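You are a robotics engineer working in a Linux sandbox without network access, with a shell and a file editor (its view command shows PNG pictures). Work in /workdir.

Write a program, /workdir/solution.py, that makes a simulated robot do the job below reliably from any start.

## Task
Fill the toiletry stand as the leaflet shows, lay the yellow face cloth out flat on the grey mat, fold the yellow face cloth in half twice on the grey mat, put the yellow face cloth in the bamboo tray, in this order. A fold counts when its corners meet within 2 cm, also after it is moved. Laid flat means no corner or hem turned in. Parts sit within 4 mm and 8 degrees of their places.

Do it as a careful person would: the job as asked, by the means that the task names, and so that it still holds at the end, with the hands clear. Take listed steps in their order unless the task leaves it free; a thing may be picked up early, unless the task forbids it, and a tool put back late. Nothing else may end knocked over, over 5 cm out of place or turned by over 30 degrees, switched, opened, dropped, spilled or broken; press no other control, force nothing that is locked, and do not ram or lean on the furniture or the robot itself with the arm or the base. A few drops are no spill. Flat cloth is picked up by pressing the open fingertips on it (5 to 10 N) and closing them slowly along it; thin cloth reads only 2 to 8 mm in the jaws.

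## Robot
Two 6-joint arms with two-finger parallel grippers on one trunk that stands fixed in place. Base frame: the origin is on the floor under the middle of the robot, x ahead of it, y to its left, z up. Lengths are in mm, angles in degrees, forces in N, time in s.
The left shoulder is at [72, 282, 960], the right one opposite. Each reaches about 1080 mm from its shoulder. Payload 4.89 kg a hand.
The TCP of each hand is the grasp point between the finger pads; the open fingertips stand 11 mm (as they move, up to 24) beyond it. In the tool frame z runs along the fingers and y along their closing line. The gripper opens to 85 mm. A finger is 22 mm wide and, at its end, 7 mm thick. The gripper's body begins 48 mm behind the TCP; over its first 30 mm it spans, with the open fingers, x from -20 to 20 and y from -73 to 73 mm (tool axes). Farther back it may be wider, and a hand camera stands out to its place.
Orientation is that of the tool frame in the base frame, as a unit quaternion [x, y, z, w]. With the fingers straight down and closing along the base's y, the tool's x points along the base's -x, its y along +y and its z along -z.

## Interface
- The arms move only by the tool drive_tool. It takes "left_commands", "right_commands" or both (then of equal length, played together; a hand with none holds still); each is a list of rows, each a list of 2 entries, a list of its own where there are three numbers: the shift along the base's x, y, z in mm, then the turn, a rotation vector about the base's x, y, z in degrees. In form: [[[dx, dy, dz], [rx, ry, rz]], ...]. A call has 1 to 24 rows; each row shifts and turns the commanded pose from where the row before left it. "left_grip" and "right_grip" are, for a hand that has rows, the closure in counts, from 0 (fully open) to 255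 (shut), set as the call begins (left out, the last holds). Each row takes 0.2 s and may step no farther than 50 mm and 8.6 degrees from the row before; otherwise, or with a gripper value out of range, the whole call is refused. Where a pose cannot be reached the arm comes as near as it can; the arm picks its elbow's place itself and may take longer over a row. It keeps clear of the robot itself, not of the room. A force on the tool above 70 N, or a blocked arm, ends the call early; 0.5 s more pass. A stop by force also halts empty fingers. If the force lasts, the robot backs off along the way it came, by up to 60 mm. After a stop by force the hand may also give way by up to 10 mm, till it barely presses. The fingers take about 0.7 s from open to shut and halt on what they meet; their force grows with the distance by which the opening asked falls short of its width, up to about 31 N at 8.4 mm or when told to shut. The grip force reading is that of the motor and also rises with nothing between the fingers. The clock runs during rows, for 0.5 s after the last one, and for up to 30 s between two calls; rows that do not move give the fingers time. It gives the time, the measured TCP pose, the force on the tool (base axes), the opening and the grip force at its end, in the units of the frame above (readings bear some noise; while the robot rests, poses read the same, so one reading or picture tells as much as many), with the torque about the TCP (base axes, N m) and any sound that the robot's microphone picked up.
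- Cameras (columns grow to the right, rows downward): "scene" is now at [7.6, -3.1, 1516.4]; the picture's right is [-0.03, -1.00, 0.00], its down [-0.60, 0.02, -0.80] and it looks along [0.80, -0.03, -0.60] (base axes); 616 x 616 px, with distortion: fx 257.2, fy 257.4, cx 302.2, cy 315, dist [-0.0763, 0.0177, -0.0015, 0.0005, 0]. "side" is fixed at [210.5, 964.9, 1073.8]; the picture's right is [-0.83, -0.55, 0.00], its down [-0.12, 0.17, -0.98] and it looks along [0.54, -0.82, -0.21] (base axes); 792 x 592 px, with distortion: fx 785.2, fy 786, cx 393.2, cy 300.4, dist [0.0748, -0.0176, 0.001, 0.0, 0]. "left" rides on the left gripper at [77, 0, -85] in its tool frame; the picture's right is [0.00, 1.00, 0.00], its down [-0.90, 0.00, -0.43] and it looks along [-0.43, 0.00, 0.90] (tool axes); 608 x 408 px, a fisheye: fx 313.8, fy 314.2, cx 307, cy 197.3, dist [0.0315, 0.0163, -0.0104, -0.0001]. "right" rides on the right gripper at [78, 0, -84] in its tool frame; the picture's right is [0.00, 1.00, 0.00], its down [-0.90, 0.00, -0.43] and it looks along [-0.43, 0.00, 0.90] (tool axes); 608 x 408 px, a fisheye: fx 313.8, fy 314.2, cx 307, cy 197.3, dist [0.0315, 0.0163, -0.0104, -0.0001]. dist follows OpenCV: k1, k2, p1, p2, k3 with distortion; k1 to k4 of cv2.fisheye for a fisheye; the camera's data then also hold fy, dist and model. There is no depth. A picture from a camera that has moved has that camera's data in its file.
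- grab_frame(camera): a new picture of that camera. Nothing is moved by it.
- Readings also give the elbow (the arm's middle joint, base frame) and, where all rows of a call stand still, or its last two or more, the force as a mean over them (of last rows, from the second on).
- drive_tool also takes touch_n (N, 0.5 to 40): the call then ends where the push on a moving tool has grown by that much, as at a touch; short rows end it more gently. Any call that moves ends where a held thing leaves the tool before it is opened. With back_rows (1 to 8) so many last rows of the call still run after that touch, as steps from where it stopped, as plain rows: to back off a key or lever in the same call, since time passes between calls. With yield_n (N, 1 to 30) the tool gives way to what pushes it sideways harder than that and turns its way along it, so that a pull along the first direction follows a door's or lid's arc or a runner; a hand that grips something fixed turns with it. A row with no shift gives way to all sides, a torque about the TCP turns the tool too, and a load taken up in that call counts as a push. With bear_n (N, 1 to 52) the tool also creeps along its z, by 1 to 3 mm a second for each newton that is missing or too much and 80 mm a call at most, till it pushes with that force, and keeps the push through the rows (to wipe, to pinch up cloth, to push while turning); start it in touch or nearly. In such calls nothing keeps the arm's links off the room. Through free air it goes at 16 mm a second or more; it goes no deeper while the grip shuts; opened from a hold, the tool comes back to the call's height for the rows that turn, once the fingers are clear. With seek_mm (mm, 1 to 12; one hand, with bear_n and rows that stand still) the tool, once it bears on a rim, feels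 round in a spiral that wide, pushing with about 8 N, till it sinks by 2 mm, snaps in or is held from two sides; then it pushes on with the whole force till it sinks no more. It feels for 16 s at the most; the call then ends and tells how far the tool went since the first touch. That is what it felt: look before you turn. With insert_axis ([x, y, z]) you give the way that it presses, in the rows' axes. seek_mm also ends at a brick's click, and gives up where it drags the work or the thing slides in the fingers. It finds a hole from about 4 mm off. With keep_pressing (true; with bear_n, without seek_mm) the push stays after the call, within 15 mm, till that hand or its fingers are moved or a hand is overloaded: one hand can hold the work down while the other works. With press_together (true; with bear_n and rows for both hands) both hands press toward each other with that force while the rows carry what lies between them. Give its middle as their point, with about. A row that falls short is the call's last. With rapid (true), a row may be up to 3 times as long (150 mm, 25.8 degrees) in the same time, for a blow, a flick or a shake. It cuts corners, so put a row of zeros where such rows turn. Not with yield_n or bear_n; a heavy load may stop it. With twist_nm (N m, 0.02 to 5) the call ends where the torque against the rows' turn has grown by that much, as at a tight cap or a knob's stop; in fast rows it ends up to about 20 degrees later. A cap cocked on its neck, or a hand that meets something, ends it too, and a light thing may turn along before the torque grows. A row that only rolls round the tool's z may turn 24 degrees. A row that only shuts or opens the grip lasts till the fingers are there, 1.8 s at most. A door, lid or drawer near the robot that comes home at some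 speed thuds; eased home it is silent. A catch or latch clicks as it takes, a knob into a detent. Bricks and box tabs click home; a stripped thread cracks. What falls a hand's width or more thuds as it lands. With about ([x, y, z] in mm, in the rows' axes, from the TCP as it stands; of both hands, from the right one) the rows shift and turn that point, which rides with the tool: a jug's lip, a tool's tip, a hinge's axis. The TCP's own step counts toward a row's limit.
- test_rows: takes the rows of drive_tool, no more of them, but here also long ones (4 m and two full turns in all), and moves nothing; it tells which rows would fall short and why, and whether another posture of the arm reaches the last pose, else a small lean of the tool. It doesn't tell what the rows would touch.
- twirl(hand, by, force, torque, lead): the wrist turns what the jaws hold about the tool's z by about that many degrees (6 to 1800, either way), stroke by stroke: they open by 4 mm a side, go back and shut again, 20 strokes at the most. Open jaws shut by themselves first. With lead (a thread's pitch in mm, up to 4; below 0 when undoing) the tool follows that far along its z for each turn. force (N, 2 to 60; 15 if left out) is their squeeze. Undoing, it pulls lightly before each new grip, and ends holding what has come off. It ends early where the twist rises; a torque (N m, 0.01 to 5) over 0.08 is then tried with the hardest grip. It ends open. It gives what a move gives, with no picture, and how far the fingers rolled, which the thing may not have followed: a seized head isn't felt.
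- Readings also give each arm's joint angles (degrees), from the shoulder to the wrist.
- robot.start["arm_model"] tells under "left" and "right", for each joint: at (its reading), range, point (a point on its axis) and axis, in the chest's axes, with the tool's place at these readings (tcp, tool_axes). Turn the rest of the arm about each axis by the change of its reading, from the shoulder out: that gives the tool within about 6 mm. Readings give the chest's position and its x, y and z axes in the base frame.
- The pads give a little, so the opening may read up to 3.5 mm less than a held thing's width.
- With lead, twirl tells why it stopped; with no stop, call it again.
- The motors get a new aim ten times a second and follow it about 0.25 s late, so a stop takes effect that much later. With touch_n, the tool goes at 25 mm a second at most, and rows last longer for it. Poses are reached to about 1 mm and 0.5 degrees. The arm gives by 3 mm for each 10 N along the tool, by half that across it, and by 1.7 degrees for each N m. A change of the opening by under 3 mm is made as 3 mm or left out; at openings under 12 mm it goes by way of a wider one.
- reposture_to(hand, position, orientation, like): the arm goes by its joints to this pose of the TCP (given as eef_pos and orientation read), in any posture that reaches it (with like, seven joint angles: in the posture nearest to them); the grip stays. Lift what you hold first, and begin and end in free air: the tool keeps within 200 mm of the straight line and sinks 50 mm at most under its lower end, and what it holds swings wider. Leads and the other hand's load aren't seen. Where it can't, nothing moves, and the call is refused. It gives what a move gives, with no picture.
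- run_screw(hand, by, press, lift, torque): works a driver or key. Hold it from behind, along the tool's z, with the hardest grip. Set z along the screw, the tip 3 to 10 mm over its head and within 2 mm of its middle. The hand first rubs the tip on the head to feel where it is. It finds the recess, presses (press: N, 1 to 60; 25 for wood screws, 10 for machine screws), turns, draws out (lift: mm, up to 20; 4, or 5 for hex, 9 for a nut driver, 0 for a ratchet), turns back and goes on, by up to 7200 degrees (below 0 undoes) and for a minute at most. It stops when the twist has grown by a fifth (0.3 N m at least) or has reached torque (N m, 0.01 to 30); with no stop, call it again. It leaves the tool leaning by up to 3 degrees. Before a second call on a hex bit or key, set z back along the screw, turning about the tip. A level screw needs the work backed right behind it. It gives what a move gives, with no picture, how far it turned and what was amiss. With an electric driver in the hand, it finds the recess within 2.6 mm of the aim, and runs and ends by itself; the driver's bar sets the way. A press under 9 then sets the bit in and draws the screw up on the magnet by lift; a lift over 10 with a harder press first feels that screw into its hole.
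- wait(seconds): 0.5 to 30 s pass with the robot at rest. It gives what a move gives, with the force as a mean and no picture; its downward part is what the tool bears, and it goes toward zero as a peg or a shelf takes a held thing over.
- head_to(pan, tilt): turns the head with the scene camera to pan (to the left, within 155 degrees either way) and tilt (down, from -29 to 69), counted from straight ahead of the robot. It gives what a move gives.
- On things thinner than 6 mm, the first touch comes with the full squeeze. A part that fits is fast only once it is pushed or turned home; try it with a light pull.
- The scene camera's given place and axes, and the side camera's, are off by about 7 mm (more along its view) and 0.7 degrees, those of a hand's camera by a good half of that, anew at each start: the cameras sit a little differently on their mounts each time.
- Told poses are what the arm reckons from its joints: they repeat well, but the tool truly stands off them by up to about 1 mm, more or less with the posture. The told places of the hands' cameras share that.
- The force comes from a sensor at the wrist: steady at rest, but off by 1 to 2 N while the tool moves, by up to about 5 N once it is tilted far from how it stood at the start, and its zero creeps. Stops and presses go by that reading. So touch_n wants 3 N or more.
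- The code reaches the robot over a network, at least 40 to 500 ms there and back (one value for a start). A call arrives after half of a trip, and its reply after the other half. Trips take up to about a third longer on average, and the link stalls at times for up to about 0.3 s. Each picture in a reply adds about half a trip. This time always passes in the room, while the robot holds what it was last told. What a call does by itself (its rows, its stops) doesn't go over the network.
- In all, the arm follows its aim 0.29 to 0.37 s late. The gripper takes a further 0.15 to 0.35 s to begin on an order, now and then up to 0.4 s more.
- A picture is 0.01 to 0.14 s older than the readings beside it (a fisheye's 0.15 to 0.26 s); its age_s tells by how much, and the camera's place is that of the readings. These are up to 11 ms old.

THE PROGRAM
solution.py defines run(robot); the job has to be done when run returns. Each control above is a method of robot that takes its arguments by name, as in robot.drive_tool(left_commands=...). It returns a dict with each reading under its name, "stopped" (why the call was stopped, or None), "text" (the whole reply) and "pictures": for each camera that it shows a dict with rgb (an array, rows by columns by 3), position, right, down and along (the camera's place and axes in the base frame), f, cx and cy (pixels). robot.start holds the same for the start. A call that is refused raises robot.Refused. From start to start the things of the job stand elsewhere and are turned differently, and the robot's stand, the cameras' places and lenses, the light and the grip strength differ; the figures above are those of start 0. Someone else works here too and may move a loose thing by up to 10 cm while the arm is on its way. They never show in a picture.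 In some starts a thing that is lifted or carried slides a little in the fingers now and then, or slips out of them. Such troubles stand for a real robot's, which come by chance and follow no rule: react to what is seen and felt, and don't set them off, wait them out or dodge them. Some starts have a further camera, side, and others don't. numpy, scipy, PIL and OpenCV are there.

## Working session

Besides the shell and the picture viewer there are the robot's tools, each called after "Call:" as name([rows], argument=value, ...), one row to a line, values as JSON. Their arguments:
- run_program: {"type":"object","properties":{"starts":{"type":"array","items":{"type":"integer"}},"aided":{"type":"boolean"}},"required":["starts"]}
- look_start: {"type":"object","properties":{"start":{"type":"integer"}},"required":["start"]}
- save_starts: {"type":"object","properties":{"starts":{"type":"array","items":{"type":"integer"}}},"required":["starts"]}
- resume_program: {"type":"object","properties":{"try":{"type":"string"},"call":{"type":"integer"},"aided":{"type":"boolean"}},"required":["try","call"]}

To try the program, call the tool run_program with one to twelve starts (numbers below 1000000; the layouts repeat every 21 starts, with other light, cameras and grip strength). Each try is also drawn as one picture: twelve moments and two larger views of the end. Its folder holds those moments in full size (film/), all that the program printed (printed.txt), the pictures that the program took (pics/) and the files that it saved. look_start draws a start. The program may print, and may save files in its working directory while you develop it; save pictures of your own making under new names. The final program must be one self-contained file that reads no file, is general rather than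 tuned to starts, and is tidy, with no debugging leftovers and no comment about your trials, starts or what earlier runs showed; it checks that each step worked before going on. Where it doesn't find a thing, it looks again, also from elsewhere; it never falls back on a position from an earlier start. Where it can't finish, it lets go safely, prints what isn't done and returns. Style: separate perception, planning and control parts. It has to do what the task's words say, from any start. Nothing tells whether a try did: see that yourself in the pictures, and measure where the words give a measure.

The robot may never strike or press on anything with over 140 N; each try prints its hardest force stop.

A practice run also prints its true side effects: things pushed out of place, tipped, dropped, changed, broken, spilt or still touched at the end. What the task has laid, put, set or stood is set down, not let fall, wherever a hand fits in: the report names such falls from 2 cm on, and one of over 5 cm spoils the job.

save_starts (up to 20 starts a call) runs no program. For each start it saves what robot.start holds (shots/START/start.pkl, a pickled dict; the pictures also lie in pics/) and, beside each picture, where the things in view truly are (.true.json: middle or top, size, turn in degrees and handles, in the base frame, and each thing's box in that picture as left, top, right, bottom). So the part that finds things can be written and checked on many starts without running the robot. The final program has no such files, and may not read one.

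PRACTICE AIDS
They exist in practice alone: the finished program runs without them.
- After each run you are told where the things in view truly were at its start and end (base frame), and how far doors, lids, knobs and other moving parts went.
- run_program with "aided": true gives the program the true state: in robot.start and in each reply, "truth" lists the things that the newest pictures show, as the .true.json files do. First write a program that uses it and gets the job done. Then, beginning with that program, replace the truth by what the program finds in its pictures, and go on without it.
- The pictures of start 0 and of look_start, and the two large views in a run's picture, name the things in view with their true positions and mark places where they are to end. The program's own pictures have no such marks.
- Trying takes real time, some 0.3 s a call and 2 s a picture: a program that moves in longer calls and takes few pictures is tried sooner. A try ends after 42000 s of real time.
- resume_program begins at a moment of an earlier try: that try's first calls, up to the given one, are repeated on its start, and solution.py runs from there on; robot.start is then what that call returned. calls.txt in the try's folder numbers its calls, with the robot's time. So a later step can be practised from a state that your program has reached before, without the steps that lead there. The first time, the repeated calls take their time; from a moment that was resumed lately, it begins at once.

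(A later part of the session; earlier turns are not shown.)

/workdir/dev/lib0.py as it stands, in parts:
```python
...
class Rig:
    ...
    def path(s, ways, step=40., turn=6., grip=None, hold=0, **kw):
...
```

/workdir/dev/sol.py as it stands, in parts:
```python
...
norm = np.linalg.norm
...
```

View /tmp/v159.png

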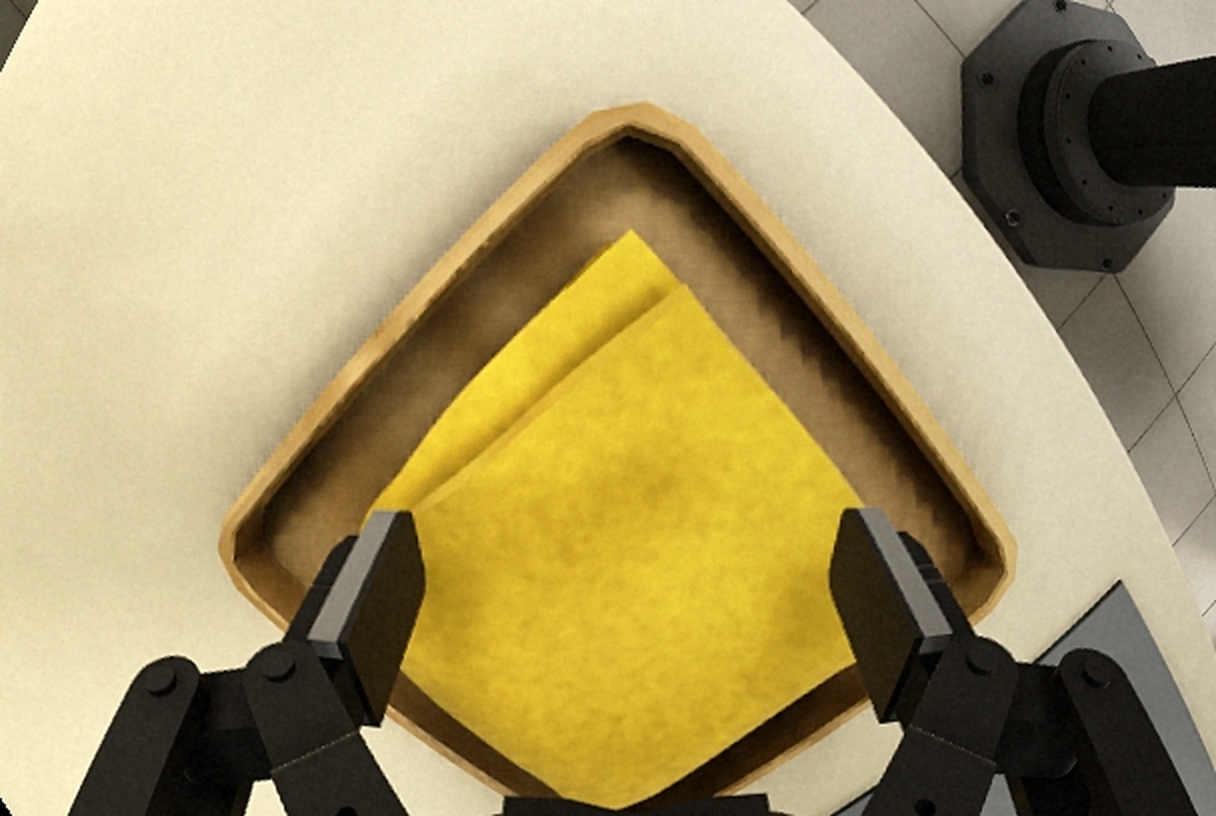

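```bash
cd /workdir/dev; for f in stages.py curl.py tops.py spy.py tail_z.py tail_y.py tail_x.py; do echo "=== $f"; cat $f; done; nproc; ls ../runs | awk -F_ '{print $1}' | uniq -c | tail -45 | awk '{printf "%s:%s ", $2,$1}'
```

```text
=== stages.py
"""stages.py run : true corner offsets (cloth frame) and perceived sizes after each stage"""
import sys,glob,numpy as np,re,ast
M={}
for r in sys.argv[1:]:
  for d in sorted(glob.glob('/workdir/runs/%03d_*'%int(r))):
    L=open(d+'/log.txt').read().splitlines(); out=[]; c=None; last=None; order=None; stage='fold2'
    for i,l in enumerate(L):
        if l.startswith('      C'): c=np.array(eval(l[8:l.rindex(']')+1]))
        if '> plan_second_fold' in l: order=None; stage='fold2'
        if '> plan_push' in l or '> plan_slide' in l: stage='push'
        if '> plan_carry' in l: stage='tray'
        if '> find_cloth Cloth([' in l: last=(re.sub(r'\s+',' ',l[l.index('(')+1:l.index(' whole')]),c,np.array(ast.literal_eval(l[l.index('[['):l.rindex(']]')+2]),float))
        m=re.search(r'> (judge_folded|judge_flat) (\w+)',l)
        if m and last and (m[2]=='True' or m[1]=='judge_folded'):
            s,q,K=last; last=None
            if m[1]=='judge_flat': out.append(f'flat {s} z{(q[:,2]-746).tolist()}')
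            elif np.ptp(q[:,:2],axis=0).max()>150:
                P=q[np.argsort(-q[:,1])]; o=[np.diff(p[np.argsort(p[:,2])],axis=0)[0].tolist() for p in (P[:2],P[2:])]; out.append(f'half {m[2][0]} {s} {o}'); M.setdefault('half',[]).append(o)
            else:
                if order is None: order=np.argsort(q[:,2])
                b=q[order].astype(float); D=q[:,None]-q[None]; K=np.roll(K,-np.linalg.norm(K-q[:,:2].mean(0),axis=1).argmin(),0); u=K[2]-K[0]; a=np.arctan2(u[1],u[0])-np.pi/4
                o=b[1:]-b[0]; o[:,:2]=o[:,:2]@np.array([[np.cos(a),-np.sin(a)],[np.sin(a),np.cos(a)]]); xy=np.linalg.norm(D[...,:2],axis=2).max()
                out.append(f'{stage:5s} {m[2][0]} {s} {o.round().astype(int).tolist()} xy{xy:.0f}')
                if xy<35: M.setdefault(stage,[]).append(o)
    if out: print(d[14:]); print('\n'.join('  '+o.replace(', ',',') for o in out))
for k,v in M.items(): print(k,len(v),'mean',np.mean(v,0).round(1).tolist(),'sd',np.std(v,0).round(1).tolist())
=== curl.py
import sys,glob,numpy as np,re
rows=[]
for r in sys.argv[1:]:
  for d in sorted(glob.glob('/workdir/runs/%03d_*'%int(r))):
    try: L=open(d+'/log.txt').read().splitlines()
    except: continue
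    c=None; flat=None; st=None; name=None
    for l in L:
        if l.startswith('      C'):
            c=np.array(eval(l[8:l.rindex(']')+1]))
        m=re.match(r'\[\d+\] (\w+)',l)
        if m:
            if st is not None and name: st[name]=c
            name=m[1]
            if st is not None and name=='lead': st['tip']=float(re.search(r'L\[\s*(\S+)\s+(\S+)',l)[2]); st['w']=re.search(r' w(\S+)',l)[1]
            if st is not None and name=='pinch' and 'L[' in l: st['ptip']=float(re.search(r'L\[\s*(\S+)\s+(\S+)',l)[2])
        if '> judge_flat True' in l: flat=c
        if '> plan_second_fold' in l: st={'half':c}
        if '> judge_folded' in l and st is not None:
            if 'release' in st and 'lead' in st and flat is not None and np.ptp(c[:,:2],axis=0).max()<30:
                h=st['half']; R=np.argsort(h[:,1]); rr,ll=R[:2],R[2:]
                t=ll[np.argmin(flat[ll,0])]; u=ll[np.argmax(flat[ll,0])]; b=rr[np.argmin(flat[rr,0])]
                rows.append((c[t,2]-c[b,2],d[14:],'flatz',flat[t,2]-746,'half u-t',(h[u]-h[t]).tolist(),'lifted',[int(st['pinch'][t,1]-st['ptip']),int(st['pinch'][t,2]-746)],'lead t',int(st['lead'][t,1]-st['tip']),'u',int(st['lead'][u,1]-st['tip']),'w',st['w'],'z3',c[u,2]-c[b,2],'zb',c[b,2]-746))
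            st=None
for r in sorted(rows): print(*r)
=== tops.py
import sys,glob,pickle; sys.path.insert(0,'/workdir/dev')
from lib0 import *
from mont import mont
cols=int(sys.argv[1]); sc=float(sys.argv[2]); ims=[]
for pat in sys.argv[3:]:
  for f in sorted(glob.glob(pat)):
    p,T=pickle.load(open(f,'rb'))
    m=[t for t in T or [] if t['name']=='grey mat']
    im=topview(p,m[0]['top'] if m else (785,0),truth=T,half=230)
    cv2.putText(im,f.split('_start')[1][:-4],(70,20),0,.55,(0,0,255),2)
    ims.append(im)
mont(ims,cols,sc)
=== spy.py
"""Development only: logs calls, saves views with the truth."""
import sys,pickle,time,functools,traceback,os
import numpy as np
np.set_printoptions(precision=1,suppress=True,linewidth=200)
CUR=None
def where(skip=('_drive','drive_tool','grab_frame','move','go','look','set_opening','bear','traced','align','call','travel','view_from','move_held')):
    f=sys._getframe(2)
    while f and (f.f_code.co_name in skip or f.f_code.co_name.startswith('<')): f=f.f_back
    return f.f_code.co_name.replace('ends_at','gap_at') if f else '?'
class Spy:
    def __init__(s,robot,G):
        s.r=robot; s.G=G; s.start=robot.start; s.Refused=robot.Refused; s.n=0; s.state=robot.start; s.truth={}; s.note(robot.start); s.arms=None
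    def note(s,o):
        for t in o.get('truth') or []:
            if 'centre' in t or t['name']=='grey mat':
                old=s.truth.get(t['name']); s.truth[t['name']]=t
                if old and 'centre' in t and 'cloth' not in t['name'] and (np.linalg.norm(np.array(old['centre'])-t['centre'])>2.5 or abs(old.get('tilt',0)-t.get('tilt',0))>2):
                    print('      T',t['name'],t['centre'],'tilt',t.get('tilt'))
                if 'cloth' in t['name'] and (not old or np.abs(np.array(old['own_corners'])-t['own_corners']).max()>1.5):
                    print('      C',np.array(t['own_corners']).astype(int).tolist(),t['lies_open'],int(t['top_z']))
    def call(s,name,kw):
        t=time.time(); o=getattr(s.r,name)(**kw); s.n+=1; s.state=o
        txt=f"[{s.n}] {where()} t={o['t']:.0f}"
        for h in ('left','right'):
            if h+'_commands' in kw or kw.get('hand')==h:
                P=s.G['Pose'].from_reading(o[h+'_eef_pos'],o[h+'_orientation'],0)
                txt+=f" {h[0].upper()}{P.pos} y{P.yaw:.0f} l{P.lean.round().astype(int)} F{np.array(o[h+'_ft_force']).round().astype(int)} w{o[h+'_grip_width']} g{o[h+'_gripper_force']:.0f}"
        txt+=''.join(f' {k}={v}' for k,v in kw.items() if 'commands' not in k and 'grip' not in k)
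        if o.get('stopped'): txt+=' STOP '+o['stopped'].replace('stopped in ','').replace('the force on the tool changed by as much as was asked','touch').split(';')[0][:90]
        if o.get('sound'): txt+=' SOUND '+str(o['sound'])[:60]
        if 'seek_mm' in kw or os.environ.get('FULL'): txt+=' TEXT '+o['text'][:300].replace('\n',' | ')
        print(txt); s.note(o); return o
    def drive_tool(s,**kw): return s.call('drive_tool',kw)
    def wait(s,**kw): return s.call('wait',kw)
    def reposture_to(s,**kw): return s.call('reposture_to',kw)
    def test_rows(s,**kw): s.n+=1; return s.r.test_rows(**kw)
    def grab_frame(s,camera):
        o=s.r.grab_frame(camera=camera); s.n+=1; w=where(); s.note(o)
        if camera in('left','right'):
            d=dict(picture=o['pictures'][camera],hand=camera,pos=s.state[camera+'_eef_pos'],quat=s.state[camera+'_orientation'],opening=s.state[camera+'_grip_width'],truth=o.get('truth'),known=dict(s.truth))
            if s.arms: d.update(mount=s.arms.mount[camera],white=s.arms.white[camera],mat=s.arms.mat and (s.arms.mat.centre,s.arms.mat.yaw,s.arms.mat.size,s.arms.mat.z))
            pickle.dump(d,open(f'v{s.n:03d}_{w}.pkl','wb'))
        print(f'[{s.n}] look {camera} {w}')
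        return o
def short(v):
    if isinstance(v,np.ndarray): return str(v) if v.size<13 else f'<{v.shape}>'
    if isinstance(v,(float,np.floating)): return f'{v:.2f}'
    if isinstance(v,(list,tuple)): return '('+', '.join(short(x) for x in v[:8])+')'
    if isinstance(v,dict): return '{'+', '.join(f'{short(k)}:{short(x)}' for k,x in v.items())+'}'
    n=type(v).__name__
    if n=='Pose': return f'Pose({v.pos} y{v.yaw:.0f} l{v.lean.round()})'
    if n=='Part': return v.name
    if n=='Tip': return f'Tip({v.pos} a{v.angle:.0f} f{v.flaw:.1f})'
    if n=='Cloth': return f'Cloth({v.size} b{v.bluntness:.1f} w{v.waviness:.1f} whole={v.is_whole} {v.corners.round().astype(int).tolist()})' if v.bluntness<30 else f'Cloth(at {v.centre} whole={v.is_whole})'
    if hasattr(v,'__dataclass_fields__'): return n+'('+', '.join(short(getattr(v,k)) for k in v.__dataclass_fields__)+')'
    return str(v)
def wrap(run,G):
    def wrapped(robot):
        global CUR
        out=sys.stdout; sys.stdout=open('log.txt','w',buffering=1)
        CUR=s=Spy(robot,G)
        init=G['Arms'].__init__
        def init2(a,*x,**k): init(a,*x,**k); s.arms=a
        G['Arms'].__init__=init2
        def trace(f,name):
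            @functools.wraps(f)
            def traced(*a,**k):
                t=time.process_time(); r=f(*a,**k); dt=time.process_time()-t
                if name=='find_layer_ends': print('   > find_corner_gap %.2f'%(np.inf if r is None else np.linalg.norm(r[:,None]-r,axis=2).max()))
                print(f'   > {name} {short(r)[:330]}'+(f' ({dt:.1f}s)' if dt>.5 else '')); return r
            return traced
        for name,f in list(G.items()):
            if callable(f) and name.startswith(('find_','plan_','calibrate','fit_stand','judge_')) and name not in('find_part','plan_tip_pinch','plan_transfer','plan_first_tip'): G[name]=trace(f,name)
        try: run(s)
        except BaseException: traceback.print_exc(file=sys.stdout); print('CRASH',file=out)
        print('END'); sys.stdout=out
    return wrapped
def load(f,S):
    d=pickle.load(open(f,'rb'))
    v=S.View(d['picture'],S.Pose.from_reading(d['pos'],d['quat'],0),d['opening'],np.r_[d.get('mount',np.zeros(6)),0,0][:8],d.get('white',np.ones(3)),S.Rect(*d['mat']) if d.get('mat') else S.Rect(np.array(d['known']['grey mat']['top'][:2]),0.,np.array([348.,358.]),743.) if 'grey mat' in d['known'] else None)
    v.truth={t['name']:t for t in d['truth'] or [] if 'centre' in t or t['name']=='grey mat'}; v.known=d['known']; v.hand=d['hand']; v.file=f
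    return v
def variant():
    import fcntl
    with open('/workdir/dev/queue.txt','r+') as f:
        fcntl.flock(f,fcntl.LOCK_EX); L=f.read().splitlines(); f.seek(0); f.truncate(); f.write('\n'.join(L[1:]))
    v=eval('dict('+L[0]+')'); print('VARIANT',v); return v
def resumed(G,robot,run):
    """a ClothJob with the calibration of an earlier run"""
    import glob
    D=[pickle.load(open(f,'rb')) for f in sorted(glob.glob(f'/workdir/runs/{run}/v*.pkl'))[13:]]
    arms=G['Arms'](robot)
    for d in D: arms.mount[d['hand']]=d['mount']; arms.white[d['hand']]=d['white']
    K=D[-1]['known']; Rect=G['Rect']; p=G['Workplace'].__new__(G['Workplace']); p.arms=arms; p.table_z=740.
    p.mat=Rect(np.array(K['grey mat']['top'][:2]),0.,np.array([348.,358.]),743.)
    arms.mat=p.mat; p.edge=G['Edge'](p.mat.centre-[205,0],np.array([1.,0]))
    t=K['toiletry stand']; st=Rect(np.array(t['centre'][:2]),t['yaw']+90,G['STAND_SIZE'],762.)
    j=G['ClothJob'](p,[G['seated'](q,st) for q in G['LEAFLET_ORDER']],st)
    t=K['bamboo tray']; j.tray=Rect(np.array(t['centre'][:2]),t['yaw']+90,G['TRAY_SIZE'],766.)
    return j
=== tail_z.py
P=dict(run='052_start48',steps='scp',slide='push',plean=0,gap=6,inset=16,dy=60,press=4,rise=0,pat=6,patd=25,patopen=0,pats=3,over=38,ls=60)
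ORDER=None
def truth(): return np.array(spy.CUR.truth['yellow face cloth']['own_corners'])
def report(tag,cloth=None,inward=None):
    global ORDER
    c=truth()
    if ORDER is None: ORDER=np.argsort(c[:,2])
    c=c[ORDER]
    if cloth is not None:
        i=norm(cloth.corners-c[:,:2].mean(0),axis=1).argmin(); q=np.roll(cloth.corners,-i,0)
        inward=unit(unit(q[1]-q[0])+unit(q[2]-q[3])+unit(q[3]-q[0])+unit(q[2]-q[1]))
    A=heading(bearing(inward)+np.array([-45,45])); d=c-c[0]; d[:,:2]=d[:,:2]@A.T; D=c[:,None]-c[None]
    print('R %-9s xy %2.0f 3d %2.0f'%(tag,norm(D[...,:2],axis=2).max(),norm(D,axis=2).max()),d[1:].round().astype(int).tolist(),c[0].astype(int).tolist(),'b%.0f'%bearing(inward),'top',int(spy.CUR.truth['yellow face cloth']['top_z']),spy.short(cloth)[6:33] if cloth else '')
    return inward
def run(robot):
    P.update(spy.variant())
    j=spy.resumed(globals(),robot,P['run']); a=j.arms; m=j.mat; S=P['steps']; around=j.around; edge=around.edge
    cloth=j.locate_cloth(4); inward=report('start',cloth); q=cloth.corners_from(-m.axes.sum(0)); middle=q.mean(0)
    turn=wrap(bearing(edge.inward)-bearing(middle-q[0]))
    if P['slide']=='push':
        way=plan_push(q,around); L=P['plean']; new=[]
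        for p in way:
            tips=p.to_base([0,0,11]); n=Pose(tips,p.yaw,L*heading(p.yaw)); n=n.moved(tips-n.to_base([0,0,11])).up(11*np.sin(np.radians(L))).moved(at_height((P['gap']-6)*heading(p.yaw),0)); new.append(n)
        j.push(new); end=way[-1].pos[:2]-90*heading(way[-1].yaw)
    else:
        along=unit(q[2]-q[3]); c=(q[2]+q[3])/2-P['inset']*left_of(along); yaw=bearing(along)+90
        end=middle+(edge.overhang(middle)+norm(middle-q[0])-P['over'])*edge.inward+P['dy']*left_of(edge.inward)
        j.stand_aside(['left']); start=Pose(at_height(c,m.z+11+4),yaw)
        a.travel({'right':start.up(42)},j.safe_height,85); a.go('right',start,step=4,touch_n=P['press']); z=a.pose('right').pos[2]+P['rise']
        way=[Pose(at_height(middle+s*(end-middle)+norm(c-middle)*heading(bearing(c-middle)+s*turn),z),yaw+s*turn) for s in (0,.25,.5,.75,1)]
        a.go('right',*way,step=7,settle=1); print('R F',a.force('right'),z); a.go('right',a.pose('right').up(60),step=20)
    cloth=find_cloth(j.view_from('right',Pose(at_height(end-[0,0],m.z+231))),m.z+10); report('slid',cloth)
    q=cloth.corners_from(-edge.inward); print('R overhang %.0f'%edge.overhang(q[0]))
    grip=plan_edge_grip(q,around)
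    if 'c' not in S or grip is None: return
    inward=unit(q[2]-q[0]); ok=j.grip_at_edge(grip); report('grip %.1f'%a.opening('right'),inward=inward)
    if not ok: return
    tray=j.tray; lifting,laying=plan_carry(grip,tray,m)
    j.lead(lifting,20); j.lead(laying,16)
    a.set_opening(['right'],36); p=a.pose('right'); back=p.moved(-50*p.axes[:,2]); a.go('right',back,back.up(80),step=12)
    look=lambda:find_cloth(j.view_from("right",Pose(at_height(tray.centre-[50,0],tray.z+185))),tray.z-5)
    cloth=look(); inward=report('tray',cloth)
    if 'p' in S:
        a.state=robot.wait(seconds=20); cloth=look(); report('waited',cloth)
        for d in P['patd'] if isinstance(P['patd'],tuple) else [P['patd']]:
            q=cloth.corners_from(-inward); pose=Pose(at_height(q[0]+d*inward,tray.z-20+5+tip_length(P['patopen'])),bearing(inward))
            a.travel({'right':pose.up(45)},j.safe_height,P['patopen']); a.go('right',pose,step=4,touch_n=P['pat']); a.bear(['right'],P['pat'],rows=5*P['pats']); report('pressed',inward=inward)
            a.go('right',a.pose('right').up(40),step=10); cloth=look(); report('pat%d'%d,cloth)
=== tail_y.py
P=dict(run='048_start36',steps='sc',slide='push',rise=0,over=42,pz=2,popen=85,ds=40,lat=5,zs=6,ls=60,
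       lay=((65,225,60),(65,156,60),(35,128,60),(-7,82,60),(-43,41,50),(-55,24,40)),rels=36,back=50,backup=0)
ORDER=None
def truth(): return np.array(spy.CUR.truth['yellow face cloth']['own_corners'])
def report(tag,cloth=None,inward=None):
    global ORDER
    c=truth()
    if ORDER is None: ORDER=np.argsort(c[:,2])
    c=c[ORDER]
    if cloth is not None:
        i=norm(cloth.corners-c[:,:2].mean(0),axis=1).argmin(); q=np.roll(cloth.corners,-i,0)
        inward=unit(unit(q[1]-q[0])+unit(q[2]-q[3])+unit(q[3]-q[0])+unit(q[2]-q[1]))
    A=heading(bearing(inward)+np.array([-45,45])); d=c-c[0]; d[:,:2]=d[:,:2]@A.T; D=c[:,None]-c[None]
    print('R %-8s xy %2.0f 3d %2.0f'%(tag,norm(D[...,:2],axis=2).max(),norm(D,axis=2).max()),d[1:].round().astype(int).tolist(),c[0].astype(int).tolist(),'b%.0f'%bearing(inward),spy.short(cloth)[6:33] if cloth else '')
def run(robot):
    P.update(spy.variant())
    j=spy.resumed(globals(),robot,P['run']); a=j.arms; m=j.mat; S=P['steps']; around=j.around; edge=around.edge
    cloth=j.locate_cloth(4); report('start',cloth)
    if 's' in S:
        FL,NL,NR,FR=cloth.corners; j.stand_aside(['left']); middle=cloth.corners.mean(0)
        shift=(edge.overhang((NL+NR)/2)-P['over'])*edge.inward; yaw=bearing(NL-NR+FL-FR)-90
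        if P['slide']=='twist':
            corner, inward = cloth.corner_toward(-m.axes.sum(0)); start,goal=plan_slide(cloth,corner,inward,around); j.slide(start,goal)
        elif P['slide']=='press':
            start=level_pinch('right',middle+P.get('off',0)*edge.inward,m.z-1,yaw+P.get('pyaw',0))
            a.travel({'right':start.up(42)},j.safe_height,P['popen']); a.go('right',start,step=5,touch_n=4); p=a.pose('right').up(P['rise'])
            a.go('right',p,Pose(p.pos+at_height(shift,0),p.yaw-yaw,p.lean),step=7,settle=1); a.go('right',a.pose('right').up(60),step=20)
        else:
            tips=at_height((FL+FR)/2+(11+14)*edge.inward,m.z+P['pz']); start=Pose(tips,yaw,P.get('plean',0)*edge.inward)
            start=within_reach('right',start); start=start.moved(tips-start.to_base([0,0,tip_length(P['popen'])]))
            a.travel({'right':start.up(42)},j.safe_height,P['popen']); a.go('right',start.up(12)); a.go('right',start,step=3,touch_n=4); p=a.pose('right')
            a.go('right',Pose(p.pos+at_height(shift-14*edge.inward,0),0,p.lean),step=P.get('pstep',7),settle=1); a.look('right'); p=a.pose('right'); a.go('right',p.moved([10,0,3]),p.moved([10,0,60]),step=20)
        cloth=find_cloth(j.view_from('right',Pose(at_height(middle+shift,m.z+231))),m.z+10); report('slid',cloth)
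    if 'c' in S:
        corner,inward=cloth.corner_toward(truth()[:,:2].mean(0)-cloth.centre)
        grip=tips_at("right",corner+P['ds']*inward+P['lat']*left_of(inward),m.z+P['zs'],yaws_closing_along(inward,-70)[0],P['ls']*inward)
        ok=j.grip_at_edge(grip); report('grip %.1f'%a.opening('right'),inward=inward)
        if not ok: return
        tray=j.tray; lifting=plan_carry(grip,tray,m)[0]
        turn=wrap(tray.yaw+25-bearing(inward),90)+20; inward,floor=heading(bearing(inward)+turn),tray.z-TRAY_HEIGHT+TRAY_FLOOR
        laying={'right':[tips_at("right",tray.centre+r*inward,floor+h,grip.yaw+turn,l*inward) for r,h,l in P['lay']]}
        j.lead(lifting,20); j.lead(laying,16); a.look('right'); report('laid',inward=inward)
        a.set_opening(['right'],P['rels']); report('opened',inward=inward); p=a.pose('right'); back=p.moved(-P['back']*p.axes[:,2]).up(P['backup'])
        a.go('right',back,back.up(80),step=12)
        cloth=find_cloth(j.view_from("right",Pose(at_height(tray.centre-[50,0],tray.z+185))),tray.z-5); report('tray',cloth); print('R mid',tray.to_local(cloth.corners.mean(0)).round())
=== tail_x.py
P=dict(run='027_start3',steps='12', f1=(50,45), y1=(6,12), side=16, hem=20, op1=42, g1=16, rel1=25, z1=12,
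       s2=0.35, d2=19, op2=50, l2=9, g2=16, e2=50, x2=0, z2=21, rel2=30, press=0,
       grip='corner', opc=58, dc=27, lc=14, gc=26, relc=40, zc=10, leanc=25, fwd=25, back=45, over=45, ls=60, ds=40, ops=72, zs=8, lr=40, rels=36, zr=24, dragf=4, tipat=55, lat=5)
def plan_first_fold(cloth, around):
    global FROM_SIDE, FROM_HEM
    FROM_SIDE,FROM_HEM=P['side'],P['hem']
    far_left, near_left, near_right, far_right = cloth.corners
    inward = unit(near_left + near_right - far_left - far_right)
    pinch = replace(plan_hem_pinch(far_left, far_right, inward, around),opening=P['op1'],gathered=P['g1'])
    leftward = unit(near_left - near_right)
    goals = {"left": near_left - P['f1'][0] * inward - (FROM_SIDE + P['y1'][0]) * leftward,
             "right": near_right - P['f1'][1] * inward + (FROM_SIDE - P['y1'][1]) * leftward}
    arc = ((0.05, 29, 0), (0.2, 69, 0), (0.5, 99, 10), (0.8, 76, 25), (0.95, 42, 30), (1, P['z1'], 30))
    return pinch, {hand: fold_way(hand, pinch.poses[hand], goals[hand], around.mat.z, arc) for hand in HANDS}
def plan_second_fold(cloth, around):
    far_left, near_left, near_right, far_right = cloth.corners; s=P['s2']
    start, end = (1-s) * near_left + s * far_left, (1-s) * near_right + s * far_right
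    way = unit(end - start)
    pose = tips_at("left", start + P['d2'] * way, around.mat.z + 11, yaws_closing_along(way, 0)[0], P['l2'] * way)
    arc = ((0.05+P.get('adv2',0)/200, 30, -6), (0.2, 70, 0), (0.5, 105, 10), (0.8, 80, 24), (0.95, 45, 30), (1, P['z2'], 30))
    return Pinch({"left": pose}, P['op2'],P['g2']), {"left": fold_way("left", pose, end - P['e2'] * way+P['x2']*left_of(way), around.mat.z, arc)}
def plan_carry(cloth, tray, around):
    FL,NL,NR,FR = cloth.corners; c=cloth.corners.mean(0)
    point,quarter={'corner':(NR,45),'centre':(FL,45),'left':((FL+NL)/2,0),'far':((FL+FR)/2,0),'near':((NL+NR)/2,0),'right':((FR+NR)/2,0),
                   'nl':(NL,45),'fr':(FR,45)}[P['grip']]
    inward, opening, half = unit(c - point), P['opc'], 97.0 if quarter else 72.
    pose = tips_at("right", point + P['dc'] * inward, around.mat.z + P.get("zp",17), yaws_closing_along(inward, P.get('yawc',-10))[0], P['lc'] * inward)
    length, start = 2 * half - P.get("cut",35), tips_of(pose)[:2]
    lifting = [tips_at("right", start + share * length * inward, around.mat.z + 5 + height, pose.yaw)
               for share, height in ((0.15, 0.5 * length), (0.55, 0.95 * length), (0.7, length + 60))]
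    turn = wrap(tray.yaw + quarter - bearing(inward), 90)
    inward, floor = heading(bearing(inward) + turn), tray.z - TRAY_HEIGHT + TRAY_FLOOR + 5
    first, last = tray.centre + (half - P['fwd']) * inward, tray.centre - (half - P['back']) * inward; L=P['leanc']
    laying = [tips_at("right", first + share * (last - first), floor + height, pose.yaw + turn, lean * inward)
              for share, height, lean in ((0, length + 60, 0), (0, 0.92 * length+P.get('hi',0), 0), (0.25, 0.75 * length, L*.2),
                                          (0.6, 0.45 * length, L*.6), (0.9, 0.17 * length+P['zc']-10, L), (1, P['zc'], L))]
    return Pinch({"right": pose}, opening, P['gc']), {"right": lifting}, {"right": laying}
def plan_stretching(poses, mat, away):
    left, right = (tips_of(poses[hand])[:2] for hand in HANDS)
    span, turn, start = norm(left - right), wrap(90 - bearing(left - right)), mat.to_local((left + right) / 2)
    def way(stations):
        return {hand: [tips_at(hand, mat.to_base([x, y]) + SIDE[hand] * span / 2 * heading(90 - turn * (1 - share)),
                               mat.z + height, np.clip(poses[hand].yaw + share * turn, -135, 135),(lean,0))
                       for x, y, height, share, lean in stations] for hand in HANDS}
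    hanging = [(*start, 90, 0,0), (*(start + [20, 0]) / 2, 220, 0.5,0), (60, 0, 310, 1,0), (170, 0, 294, 1,0)]
    laying = [(170, 0, 244, 1,0), (120, 0, 224, 1,10), (-40, 0, 74, 1,30), (-85, 0, 30, 1,30), (-100, 0, 13, 1,30)]
    return way(hanging), way(laying)
def pinch2(self, pinch):
    hands = list(pinch.poses); adv=P.get('adv%d'%(3-len(hands)),0)
    self.arms.travel({hand: pose.up(45) for hand, pose in pinch.poses.items()}, self.safe_height, pinch.opening)
    if self.arms.move({hand: [pose] for hand, pose in pinch.poses.items()}, step=5, touch_n=self.PRESS) == "fell short":
        return False
    for _ in range(4):
        self.arms.bear(hands, self.PRESS)
        if all(self.arms.force(hand)[2] > 0.6 * self.PRESS for hand in hands):
            break
    if adv:
        d=np.array([0,-1,0]) if len(hands)==1 else np.array([-1,0,0]); n=3
        for o in np.linspace(pinch.opening,pinch.gathered,n+1)[1:]:
            self.arms.move({h:[self.arms.pose(h).moved(d*adv/n)] for h in hands},dict.fromkeys(hands,o),settle=1,bear_n=self.PRESS)
    else: self.arms.set_opening(hands, pinch.gathered, rows=2, bear_n=self.PRESS)
    self.arms.set_opening(hands, 0)
    self.arms.move({hand: [self.arms.pose(hand).up(14)] for hand in hands}, step=7, settle=1)
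    return self.holding(hands) == hands
ClothJob.pinch=pinch2
def report(tag):
    c=np.array(spy.CUR.truth['yellow face cloth']['own_corners']); t=spy.CUR.truth['yellow face cloth']
    if tag=='fold1':
        L=c[np.argsort(-c[:,1])]; out=[]
        for p in (L[:2],L[2:]):
            p=p[np.argsort(p[:,2])]; out.append((p[1]-p[0]).astype(int).tolist())
        print('R',tag,out); return
    d=c[:,None]-c[None]; b=c[np.argsort(c[:,2])]
    print('R',tag,'xy %.0f 3d %.0f'%(norm(d[...,:2],axis=2).max(),norm(d,axis=2).max()),(c-b[0]).astype(int).tolist(),'z',b[0][2],'top',t['top_z'],'mid',np.round(np.array(t['centre'][:2])-spy.CUR.truth['bamboo tray']['centre'][:2]) if tag=='carry' else '')
def run(robot):
    P.update(spy.variant())
    j=spy.resumed(globals(),robot,P['run']); a=j.arms; m=j.mat; S=P['steps']
    cloth=j.locate_cloth({'1':1,'2':2,'c':4,'s':4,'f':1}[S[0]])
    if 'f' in S:
        j.pinch(plan_corner_pair(cloth,j.around,[])) and j.stretch(away=False); j.release(HANDS,P.get('relf',25)); cloth=j.locate_cloth(); print('R flat',judge_flat(cloth,m),spy.short(cloth)[:40],np.array(spy.CUR.truth['yellow face cloth']['own_corners']).astype(int).tolist(),spy.CUR.truth['yellow face cloth']['lies_open'])
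    if '1' in S: cloth=j.fold(plan_first_fold(cloth,j.around),P['rel1']); report('fold1')
    if '2' in S: cloth=j.fold(plan_second_fold(cloth,j.around),P['rel2']); report('fold2')
    if P['press']:
        FL,NL,NR,FR=cloth.corners; c=cloth.corners.mean(0)
        for p,d in (((FL+NL)/2,FL-NL),((FL+FR)/2,FL-FR)):
            q=tips_at('left',p+14*unit(c-p),m.z+45,yaws_closing_along(d,0)[0])
            a.travel({'left':q},880,70); a.go('left',q.up(-50),step=5,touch_n=P['press']); a.go('left',a.pose('left').up(60))
        cloth=j.locate_cloth(4); report('press')
    if 'c' in S:
        a.travel({'left':parking_pose('left')},900)
        pinch,lifting,laying=plan_carry(cloth,j.tray,j.around)
        ok=j.pinch(pinch); report('pinched w%.1f'%a.opening('right')); ok=ok and j.lead(lifting,20) and j.lead(laying,16)
        j.release(['right'],P['relc']); j.view_from("right", Pose(at_height(j.tray.centre - [50, 0], j.tray.z + 185))); print('R ok',ok); report('carry')
    if 's' in S:
        a.travel({'left':parking_pose('left')},900)
        def truth(): return np.array(spy.CUR.truth['yellow face cloth']['own_corners'])
        FL,NL,NR,FR=cloth.corners; edge=m.centre[0]-195; c=(FL+NR)/2; inward=unit(FL-NR)
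        q=Pose(at_height(c,m.z+11+12),bearing(inward)); goal=np.array([edge-P['over']+norm(c-NR),c[1]])
        a.travel({'right':q.up(30)},880,85); a.go('right',q.up(-12),step=5,touch_n=P['dragf']); p=a.pose('right')
        a.go('right',Pose(at_height(goal,p.pos[2]),0),step=7,settle=1); a.go('right',a.pose('right').up(60),step=20)
        view=j.view_from('right',Pose(at_height(goal+[0,0],m.z+230)))
        cloth=find_cloth(view,m.z+10); i=cloth.corners[:,0].argmin(); NR=cloth.corners[i]; inward=unit(cloth.corners[i-2]-NR)
        report('slid seen %s %.0f true %s'%(NR.round(),bearing(inward),truth().mean(0).round()))
        yaw=yaws_closing_along(inward,-90)[0]; L=P['ls']
        g=tips_at('right',NR+P['ds']*inward+P['lat']*left_of(inward),m.z+P['zs'],yaw,L*inward)
        a.travel({'right':g.moved(at_height(-70*inward,0))},880,P['ops'])
        if a.go('right',g,step=5,touch_n=6,settle=1): print('R touched')
        a.look('right'); a.set_opening(['right'],0); a.look('right'); report('gripped w%.1f depth %s'%(a.opening('right'),g.to_tool(truth())[:,[2,0]].round().astype(int).tolist()))
        start=tips_of(g)[:2]; length=200-P['ds']+10
        lifting=[tips_at('right',start+s*length*inward,m.z+5+h,yaw,L*inward) for s,h in ((0.02,.2*length),(0.15,.5*length),(.45,.9*length),(.55,length+50))]
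        tray=j.tray; turn=wrap(tray.yaw+45-bearing(inward)-20,90)+20
        inward,floor=heading(bearing(inward)+turn),tray.z-TRAY_HEIGHT+TRAY_FLOOR
        first,last=tray.centre+P.get('first',65)*inward,tray.centre-P['tipat']*inward; R=P['lr']
        laying=[tips_at('right',first+s*(last-first),floor+h,yaw+turn,l*inward) for s,h,l in ((0,length+55,L),(0,.92*length,L),(.25,.75*length,L),(.6,.48*length,L),(.9,.24*length,R+10),(1,P['zr'],R))]
        ok=j.lead({'right':lifting},20) and j.lead({'right':laying},16); a.look('right'); report('laid')
        a.set_opening(['right'],P['rels']); print('R F',a.force('right')); p=a.pose('right'); a.go('right',p.moved(-50*p.axes[:,2]),p.moved(-50*p.axes[:,2]).up(80),step=12)
        j.view_from("right", Pose(at_height(j.tray.centre - [50, 0], j.tray.z + 185))); report('carry')
2
059:1 060:1 061:1 062:1 063:1 064:1 065:1 066:1 067:1 068:1 069:1 070:12 071:12 072:1 073:12 074:12 075:12 076:1 077:1 078:1 079:12 080:12 082:12 089:12 090:12 091:1 092:1 093:1 094:1 095:1 096:1 097:1 098:12 099:1 100:1 101:1 102:1 103:1 104:1 105:1 106:1 107:1 108:1 109:1 110:12 
```

```bash
cd /workdir/dev; python3 stages.py 74 75 79 82 89 2>&1 | grep -v "^  flat\|^  half" | cut -c1-130 | awk '{ $3=""; $4=""; print }' | tail -190
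```

```text
Traceback (most   last):
File "/workdir/dev/stages.py",   in <module>
L=open(d+'/log.txt').read().splitlines(); out=[];   order=None; stage='fold2'
~~~~^^^^^^^^^^^^^^   
FileNotFoundError: [Errno   such file or directory: '/workdir/runs/074_start14/log.txt'
```

```bash
cd /workdir/dev; for r in 099 100 101 102 103 104 105 106 107 108 109 091 092 093 094 095 096 097; do for d in ../runs/${r}_*; do echo "== $d"; grep -h "VARIANT\|^R " $d/log.txt | cut -c1-110 | head -8; done; done | head -120
```

```text
== ../runs/099_start1015
VARIANT {'side': 0, 'tests': [{'close': 4, 'pull': 0, 'hold': 15, 'see': 1}]}
R fold2   xy 10 3d 26 [[3, -7, 5], [-2, -8, 10], [4, 0, 26]] z0 746 top 778
R closed  xy 46 3d 47 [[4, -7, 6], [-1, -7, 11], [5, 39, 14]] z0 746 top 780
R w 4.0
R opened  xy 20 3d 23 [[4, -8, 3], [-1, -10, 10], [-3, 10, 15]] z0 745 top 776
R done    xy 17 3d 21 [[3, -8, 5], [-1, -10, 10], [-3, 7, 19]] z0 746 top 778
== ../runs/100_start1015
VARIANT {'side': 0, 'hold': 20}
R fold2   xy 12 3d 26 [[3, -8, 5], [-1, -10, 10], [3, 1, 26]] z0 746 top 777
== ../runs/101_start1015
VARIANT {'side': 0, 'tray': 1}
R fold2   xy 12 3d 27 [[3, -8, 5], [0, -10, 10], [4, 1, 27]] z0 746 top 778
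R tray    xy 26 3d 32 [[-1, 16, -8], [-14, 22, -13], [-13, 16, -24]] z0 773 top 782
== ../runs/102_start1015
VARIANT {'side': 0, 'share': 0.62}
R fold2   xy 14 3d 29 [[3, -7, 5], [6, -6, 11], [2, 7, 28]] z0 746 top 779
== ../runs/103_start1015
VARIANT {'side': 0, 'squeeze': 13}
R fold2   xy  8 3d 26 [[3, -7, 5], [-1, -5, 10], [3, 1, 26]] z0 746 top 778
== ../runs/104_start1015
VARIANT {'side': 0, 'inset': 12, 'goal': 29}
R fold2   xy 13 3d 28 [[3, -6, 5], [1, -12, 10], [6, 0, 27]] z0 746 top 778
== ../runs/105_start1015
VARIANT {'side': 0, 'inset': 0, 'goal': 18}
R fold2   xy 16 3d 28 [[3, -7, 6], [-2, -4, 10], [7, 9, 26]] z0 746 top 778
== ../runs/106_start1015
VARIANT {'side': 0, 'inset': 3, 'goal': 20, 'lean': 22}
R fold2   xy 194 3d 194 [[3, -7, 6], [2, 3, 12], [-46, 181, 0]] z0 746 top 783
== ../runs/107_start1015
VARIANT {'side': 0, 'inset': 6, 'goal': 24, 'lean': 13}
R fold2   xy 24 3d 29 [[3, -7, 6], [-3, 4, 11], [4, 17, 23]] z0 746 top 784
== ../runs/108_start1015
VARIANT {'side': 1, 'inset': 0, 'goal': 14, 'peek': 1, 'arc': ((0.16, 30, -6), (0.25, 70, 10), (0.5, 100, 30),
R fold2   xy 16 3d 28 [[4, -7, 6], [-1, -2, 11], [7, 9, 26]] z0 746 top 784
== ../runs/109_start1015
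VARIANT {'side': 0, 'tray': 1, 'after': [{'pull': 6}, {'pull': 6}, {'pull': 6}]}
R fold2   xy 11 3d 28 [[4, -8, 5], [-2, -9, 10], [3, 1, 28]] z0 746 top 778
R tray    xy 13 3d 29 [[5, -11, 4], [0, -12, 9], [4, 1, 29]] z0 750 top 779
R p6      xy 12 3d 24 [[4, -11, 4], [-1, -12, 9], [3, -1, 24]] z0 750 top 778
R p6      xy 13 3d 24 [[5, -11, 4], [0, -12, 9], [3, -1, 24]] z0 750 top 778
R p6      xy 13 3d 23 [[5, -11, 4], [0, -12, 9], [3, -1, 23]] z0 750 top 778
== ../runs/091_start124
== ../runs/092_start124
== ../runs/093_start1015
VARIANT {'side': 1}
R fold2   xy 13 3d 27 [[4, -8, 5], [-1, -10, 10], [3, 2, 27]] z0 746 top 778
== ../runs/094_start1015
VARIANT {'side': 0, 'tests': [(3, 12, 20, 5), (3, 4, 20, 5)]}
R fold2   xy 13 3d 27 [[4, -8, 5], [-1, -11, 10], [3, 1, 27]] z0 746 top 777
R closed  xy 36 3d 36 [[3, -7, 5], [-1, -9, 10], [4, 27, 13]] z0 746 top 776
R f3 c12  xy 15 3d 21 [[3, -8, 5], [-2, -11, 9], [1, 4, 21]] z0 746 top 777
R closed  xy 53 3d 53 [[3, -7, 5], [-3, -9, 9], [1, 44, 10]] z0 746 top 776
R f3 c4   xy 19 3d 21 [[3, -7, 5], [-2, -11, 9], [-1, 8, 18]] z0 746 top 777
== ../runs/095_start1015
VARIANT {'side': 0, 'tests': [{'close': 4, 'pull': 8}], 'tray': 1}
R fold2   xy 11 3d 26 [[4, -8, 5], [0, -11, 10], [5, -1, 25]] z0 746 top 778
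R closed  xy 46 3d 46 [[3, -8, 5], [0, -11, 10], [5, 35, 13]] z0 746 top 779
R opened  xy 15 3d 17 [[4, -8, 3], [0, -12, 9], [-1, 3, 15]] z0 745 top 775
R pulled  xy 12 3d 15 [[4, -8, 3], [1, -12, 8], [-1, -4, 14]] z0 745 top 777
R done    xy 12 3d 23 [[4, -8, 5], [1, -12, 10], [0, -5, 22]] z0 746 top 777
R tray    xy 17 3d 23 [[3, -9, 5], [-5, -9, 10], [-10, 3, 20]] z0 749 top 793
== ../runs/096_start1015
VARIANT {'side': 0, 'tests': [{'close': 6, 'pull': 6, 'o': 62, 'inset': 3, 'dx': 14}]}
R fold2   xy 13 3d 28 [[4, -8, 5], [-1, -10, 10], [3, 2, 28]] z0 746 top 778
R closed  xy 35 3d 37 [[1, 16, 5], [-4, 19, 10], [2, 35, 11]] z0 746 top 781
R opened  xy 19 3d 19 [[1, 15, 6], [-5, -3, 4], [2, 2, 16]] z0 746 top 777
R pulled  xy 19 3d 19 [[0, 16, 6], [-5, -2, 4], [2, 2, 18]] z0 746 top 778
R done    xy 18 3d 20 [[-1, 16, 6], [-5, -2, 4], [1, 4, 20]] z0 746 top 783
== ../runs/097_start1015
VARIANT {'side': 0, 'tests': [{'close': 6, 'pull': 6, 'o': 80, 'inset': 3, 'dx': 14}]}
R fold2   xy 11 3d 25 [[4, -8, 5], [-1, -10, 10], [3, 0, 25]] z0 746 top 777
R closed  xy 39 3d 41 [[2, 20, 8], [-2, 21, 13], [3, 39, 13]] z0 746 top 787
R opened  xy 19 3d 21 [[2, 19, 6], [-3, 16, 11], [3, 1, 17]] z0 746 top 786
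R pulled  xy 19 3d 21 [[2, 19, 6], [-3, 16, 11], [3, 1, 17]] z0 746 top 786
R done    xy 19 3d 21 [[2, 19, 6], [-4, 15, 11], [3, 0, 16]] z0 746 top 785
```

```bash
cd /workdir/dev; R=$(for d in ../runs/0[5-9]*; do [ -f $d/log.txt ] && grep -q "plan_carry" $d/log.txt && grep -q "^      C" $d/log.txt && basename $d | cut -c1-3; done | uniq -c | awk '$1>3{print $2}'); echo $R; cat > corr.py <<'E'
import sys,glob,numpy as np,re,ast,os
rows=[]
for r in sys.argv[1:]:
  for d in sorted(glob.glob('/workdir/runs/%03d_*'%int(r))):
    if not os.path.exists(d+'/log.txt'): continue
    L=open(d+'/log.txt').read().splitlines(); c=None; cur=None; stage=None
    for l in L:
        if l.startswith('      C'): c=np.array(eval(l[8:l.rindex(']')+1]))
        if '> plan_second_fold' in l: cur={'d':d[14:]}; rows.append(cur); stage='f2'
        if '> plan_push' in l: stage='push'
        if '> plan_carry' in l: stage='tray'
        if '> plan_first_fold' in l or '> plan_corner_pair' in l: stage=None
        if '> judge_folded' in l and stage and c is not None and stage not in cur:
            D=c[:,None]-c; cur[stage]=(np.linalg.norm(D[...,:2],axis=2).max(),np.linalg.norm(D,axis=2).max(),np.ptp(c[:,2]))
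last=None
for r in rows:
    if r['d']!=last: print('\n'+r['d'],end=': '); last=r['d']
    print(' '.join('%s %.0f/%.0f/z%.0f'%(k[0],*r[k]) for k in ('f2','push','tray') if k in r),end=' | ')
E
python3 corr.py $R | tail -62
```

```text
051 052 070 071 089

051_start21: f 11/24/z24 p 17/35/z30 | f 57/57/z22 | f 10/21/z21 p 14/25/z22 | 
051_start22: f 16/20/z19 p 18/21/z20 | f 27/28/z14 p 27/27/z19 | f 13/23/z23 p 13/23/z23 | f 32/32/z17 p 33/33/z17 | f 14/22/z22 p 19/31/z26 | f 10/25/z25 p 23/36/z27 t 30/35/z18 | 
051_start23: f 13/22/z20 p 13/23/z22 | f 10/21/z21 p 16/27/z22 t 26/28/z20 | 
051_start25: f 13/18/z18 p 18/29/z23 | 
051_start26: f 10/24/z24 p 17/35/z30 | f 12/25/z25 p 13/22/z22 | f 12/19/z18 p 15/24/z20 | f 10/27/z27 p 10/35/z34 | f 22/27/z21 p 20/26/z22 | 
051_start27: f 12/20/z20 p 15/35/z32 | f 10/22/z22 p 13/24/z21 | f 11/24/z24 p 10/32/z31 | 
051_start28: f 18/25/z21 p 15/28/z26 | f 14/24/z24 p 22/34/z25 t 57/63/z26 | 
051_start29: f 14/22/z20 p 15/27/z27 | f 14/21/z21 p 15/25/z24 | f 13/19/z19 p 15/26/z24 | f 14/17/z17 p 15/18/z18 | f 13/22/z21 p 23/35/z27 | 
051_start30: f 15/23/z23 p 21/37/z31 | f 17/20/z19 p 17/20/z18 | f 21/27/z26 p 20/37/z33 | f 22/22/z18 p 22/22/z19 | f 15/23/z22 p 17/26/z24 | 
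051_start31: f 13/17/z15 p 11/19/z18 | f 12/18/z18 p 12/19/z19 | f 12/19/z19 p 16/33/z29 t 103/103/z15 | f 13/27/z23 p 11/34/z33 |  | 
051_start38: f 9/21/z21 p 10/25/z24 | f 13/18/z17 p 14/21/z19 | f 22/29/z20 p 21/32/z28 | f 11/19/z17 p 12/20/z16 | f 10/23/z23 p 9/25/z25 | 
051_start41: f 14/20/z19 p 14/22/z22 | f 14/21/z21 p 15/22/z21 | f 8/19/z19 p 7/19/z18 | f 38/46/z29 | 
052_start1: f 21/27/z22 p 17/27/z25 | f 16/27/z27 p 20/35/z31 t 23/34/z25 | f 15/25/z24 p 15/34/z32 t 21/26/z22 | f 72/74/z34 | 
052_start15: f 14/27/z23 p 14/33/z31 t 17/26/z24 | 
052_start20: f 16/22/z20 p 13/30/z30 t 18/25/z24 | f 22/31/z23 p 15/30/z27 t 16/26/z22 | f 11/21/z21 p 15/19/z17 | 
052_start48: f 15/23/z22 p 24/29/z17 | f 12/25/z24 p 13/31/z30 t 20/26/z21 | f 13/28/z27 p 12/34/z34 t 20/28/z24 | 
052_start49: f 13/21/z20 p 12/26/z26 t 14/21/z21 | f 17/20/z16 p 18/21/z21 t 21/24/z20 | f 14/23/z19 p 11/25/z24 t 13/24/z23 | f 12/19/z19 p 12/21/z21 t 14/20/z18 | 
052_start52: f 18/22/z20 p 18/23/z20 t 21/23/z19 | f 15/24/z24 p 18/26/z24 | f 17/26/z21 p 15/22/z22 | f 15/31/z27 p 16/36/z34 t 13/20/z20 | 
052_start53: f 12/21/z21 p 11/30/z29 t 15/23/z22 | f 18/31/z25 p 13/30/z28 t 16/22/z20 | f 11/19/z19 p 12/28/z27 t 19/24/z19 | f 13/25/z24 p 14/30/z29 t 19/26/z23 | 
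052_start54: f 17/22/z19 p 16/24/z23 t 15/26/z25 | f 14/18/z17 p 14/18/z17 t 16/19/z18 | f 8/21/z21 p 10/31/z30 t 12/23/z21 | f 11/23/z22 p 11/35/z34 t 20/25/z18 | 
052_start55: f 14/25/z24 p 15/31/z30 t 15/25/z25 | f 14/30/z28 p 13/26/z25 t 16/23/z22 | f 8/21/z20 p 9/25/z24 t 11/20/z19 | 
052_start56: f 37/38/z21 p 38/39/z31 t 42/42/z13 | f 10/25/z24 p 11/28/z26 t 15/24/z22 | f 14/28/z28 p 14/35/z34 t 21/25/z22 | f 17/29/z26 p 16/32/z29 t 19/28/z23 | 
052_start58: f 10/20/z20 p 11/25/z25 t 13/28/z28 | f 9/20/z20 p 9/18/z18 | f 13/23/z23 p 14/24/z23 t 21/27/z23 | 
052_start9: f 14/24/z24 p 15/31/z30 t 21/27/z23 | f 13/26/z26 p 15/26/z24 | f 16/21/z20 p 16/25/z24 t 18/22/z19 | f 11/19/z19 p 10/36/z35 t 15/20/z18 | 
070_start57: f 13/18/z17 p 16/19/z17 | f 14/27/z27 p 15/38/z37 t 21/30/z28 | f 13/21/z21 p 14/29/z28 t 13/19/z19 | 
070_start60: f 12/24/z23 p 15/40/z39 t 15/22/z21 | 
070_start61: f 12/20/z19 p 17/21/z15 | f 20/30/z23 p 16/31/z26 t 13/23/z20 | 
070_start62: f 13/19/z18 p 15/36/z35 t 14/23/z23 | 
070_start64: f 16/20/z15 p 16/24/z20 t 19/20/z15 | f 13/19/z18 p 11/18/z18 t 11/17/z17 | 
070_start66: f 14/25/z23 p 15/36/z35 t 17/23/z22 | 
070_start72: f 13/23/z20 p 12/31/z31 t 14/19/z19 | 
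070_start75: f 11/22/z21 p 12/32/z32 t 13/21/z20 | 
070_start77: f 13/23/z22 p 14/29/z29 t 16/21/z21 | 
070_start78: f 18/23/z20 p 19/31/z30 t 18/28/z23 | 
070_start79: f 13/25/z24 p 12/30/z30 t 15/23/z20 | 
070_start80: f 16/25/z24 p 17/35/z34 t 17/23/z23 | f 16/23/z17 p 13/22/z18 t 12/19/z17 | 
071_start84: f 10/18/z17 p 11/25/z24 t 17/21/z17 | 
071_start86: f 13/20/z18 p 37/40/z15 | f 12/18/z17 p 13/19/z18 t 16/22/z19 | 
071_start88: f 10/21/z20 p 13/34/z34 t 18/23/z21 | 
071_start89: f 12/24/z23 p 19/47/z45 t 45/51/z36 | 
071_start90: f 26/26/z11 | f 11/23/z22 p 13/31/z30 t 15/21/z21 | 
071_start91: f 12/24/z23 p 14/39/z39 t 13/22/z22 | 
071_start92: f 12/25/z24 p 18/32/z31 t 20/24/z19 | f 16/23/z20 p 17/22/z20 t 21/27/z23 | f 12/22/z21 p 12/25/z25 t 16/24/z23 | 
071_start94: f 15/25/z23 | f 11/19/z18 p 12/30/z30 t 17/20/z17 | 
071_start95: f 10/24/z23 p 11/29/z28 t 13/22/z20 | 
071_start97: f 13/27/z26 p 16/42/z41 t 17/25/z25 | 
071_start98: f 13/24/z23 p 17/37/z37 t 16/22/z20 | 
071_start99: f 12/22/z22 p 18/42/z41 t 14/21/z21 | 
089_start1015: f 13/26/z26 p 13/37/z37 t 15/29/z29 | 
089_start1028: f 15/22/z22 p 17/24/z22 t 18/21/z19 | f 18/19/z17 p 17/21/z21 t 17/19/z17 | f 10/21/z20 p 11/19/z19 t 11/20/z20 | 
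089_start1031: f 16/18/z16 p 17/20/z18 t 20/21/z16 | 
089_start1045: f 10/16/z16 p 10/22/z22 t 15/20/z16 | 
089_start1049: f 11/22/z21 p 14/25/z22 t 20/23/z20 | f 13/28/z28 p 14/30/z28 t 18/29/z26 | f 11/20/z19 p 15/24/z21 t 19/23/z19 | f 11/24/z24 p 12/25/z25 t 17/24/z21 | 
089_start1055: f 10/27/z27 p 11/32/z32 t 17/26/z25 | f 13/21/z18 p 15/23/z22 t 18/24/z16 | 
089_start1070: f 11/24/z23 p 15/38/z37 t 12/22/z21 | 
089_start1073: f 16/24/z23 p 18/38/z37 t 15/21/z20 | 
089_start1084: f 12/18/z18 | f 14/19/z19 | f 10/24/z24 p 12/30/z30 | f 10/19/z18 p 11/26/z26 t 12/18/z18 | 
089_start1098: f 11/19/z18 p 20/25/z16 | f 10/24/z24 p 11/29/z28 t 16/23/z22 | 
089_start1103: f 14/17/z15 p 16/23/z21 t 19/24/z16 | f 11/18/z18 p 16/20/z17 t 20/22/z15 | f 9/17/z17 p 13/24/z23 t 18/21/z16 | f 10/18/z18 p 11/31/z31 t 14/21/z21 | 
089_start1133: f 13/19/z18 p 14/26/z26 t 17/27/z26 | f 14/24/z24 p 12/25/z25 t 15/26/z26 | f 11/20/z19 p 10/24/z24 t 16/22/z19 | 
```

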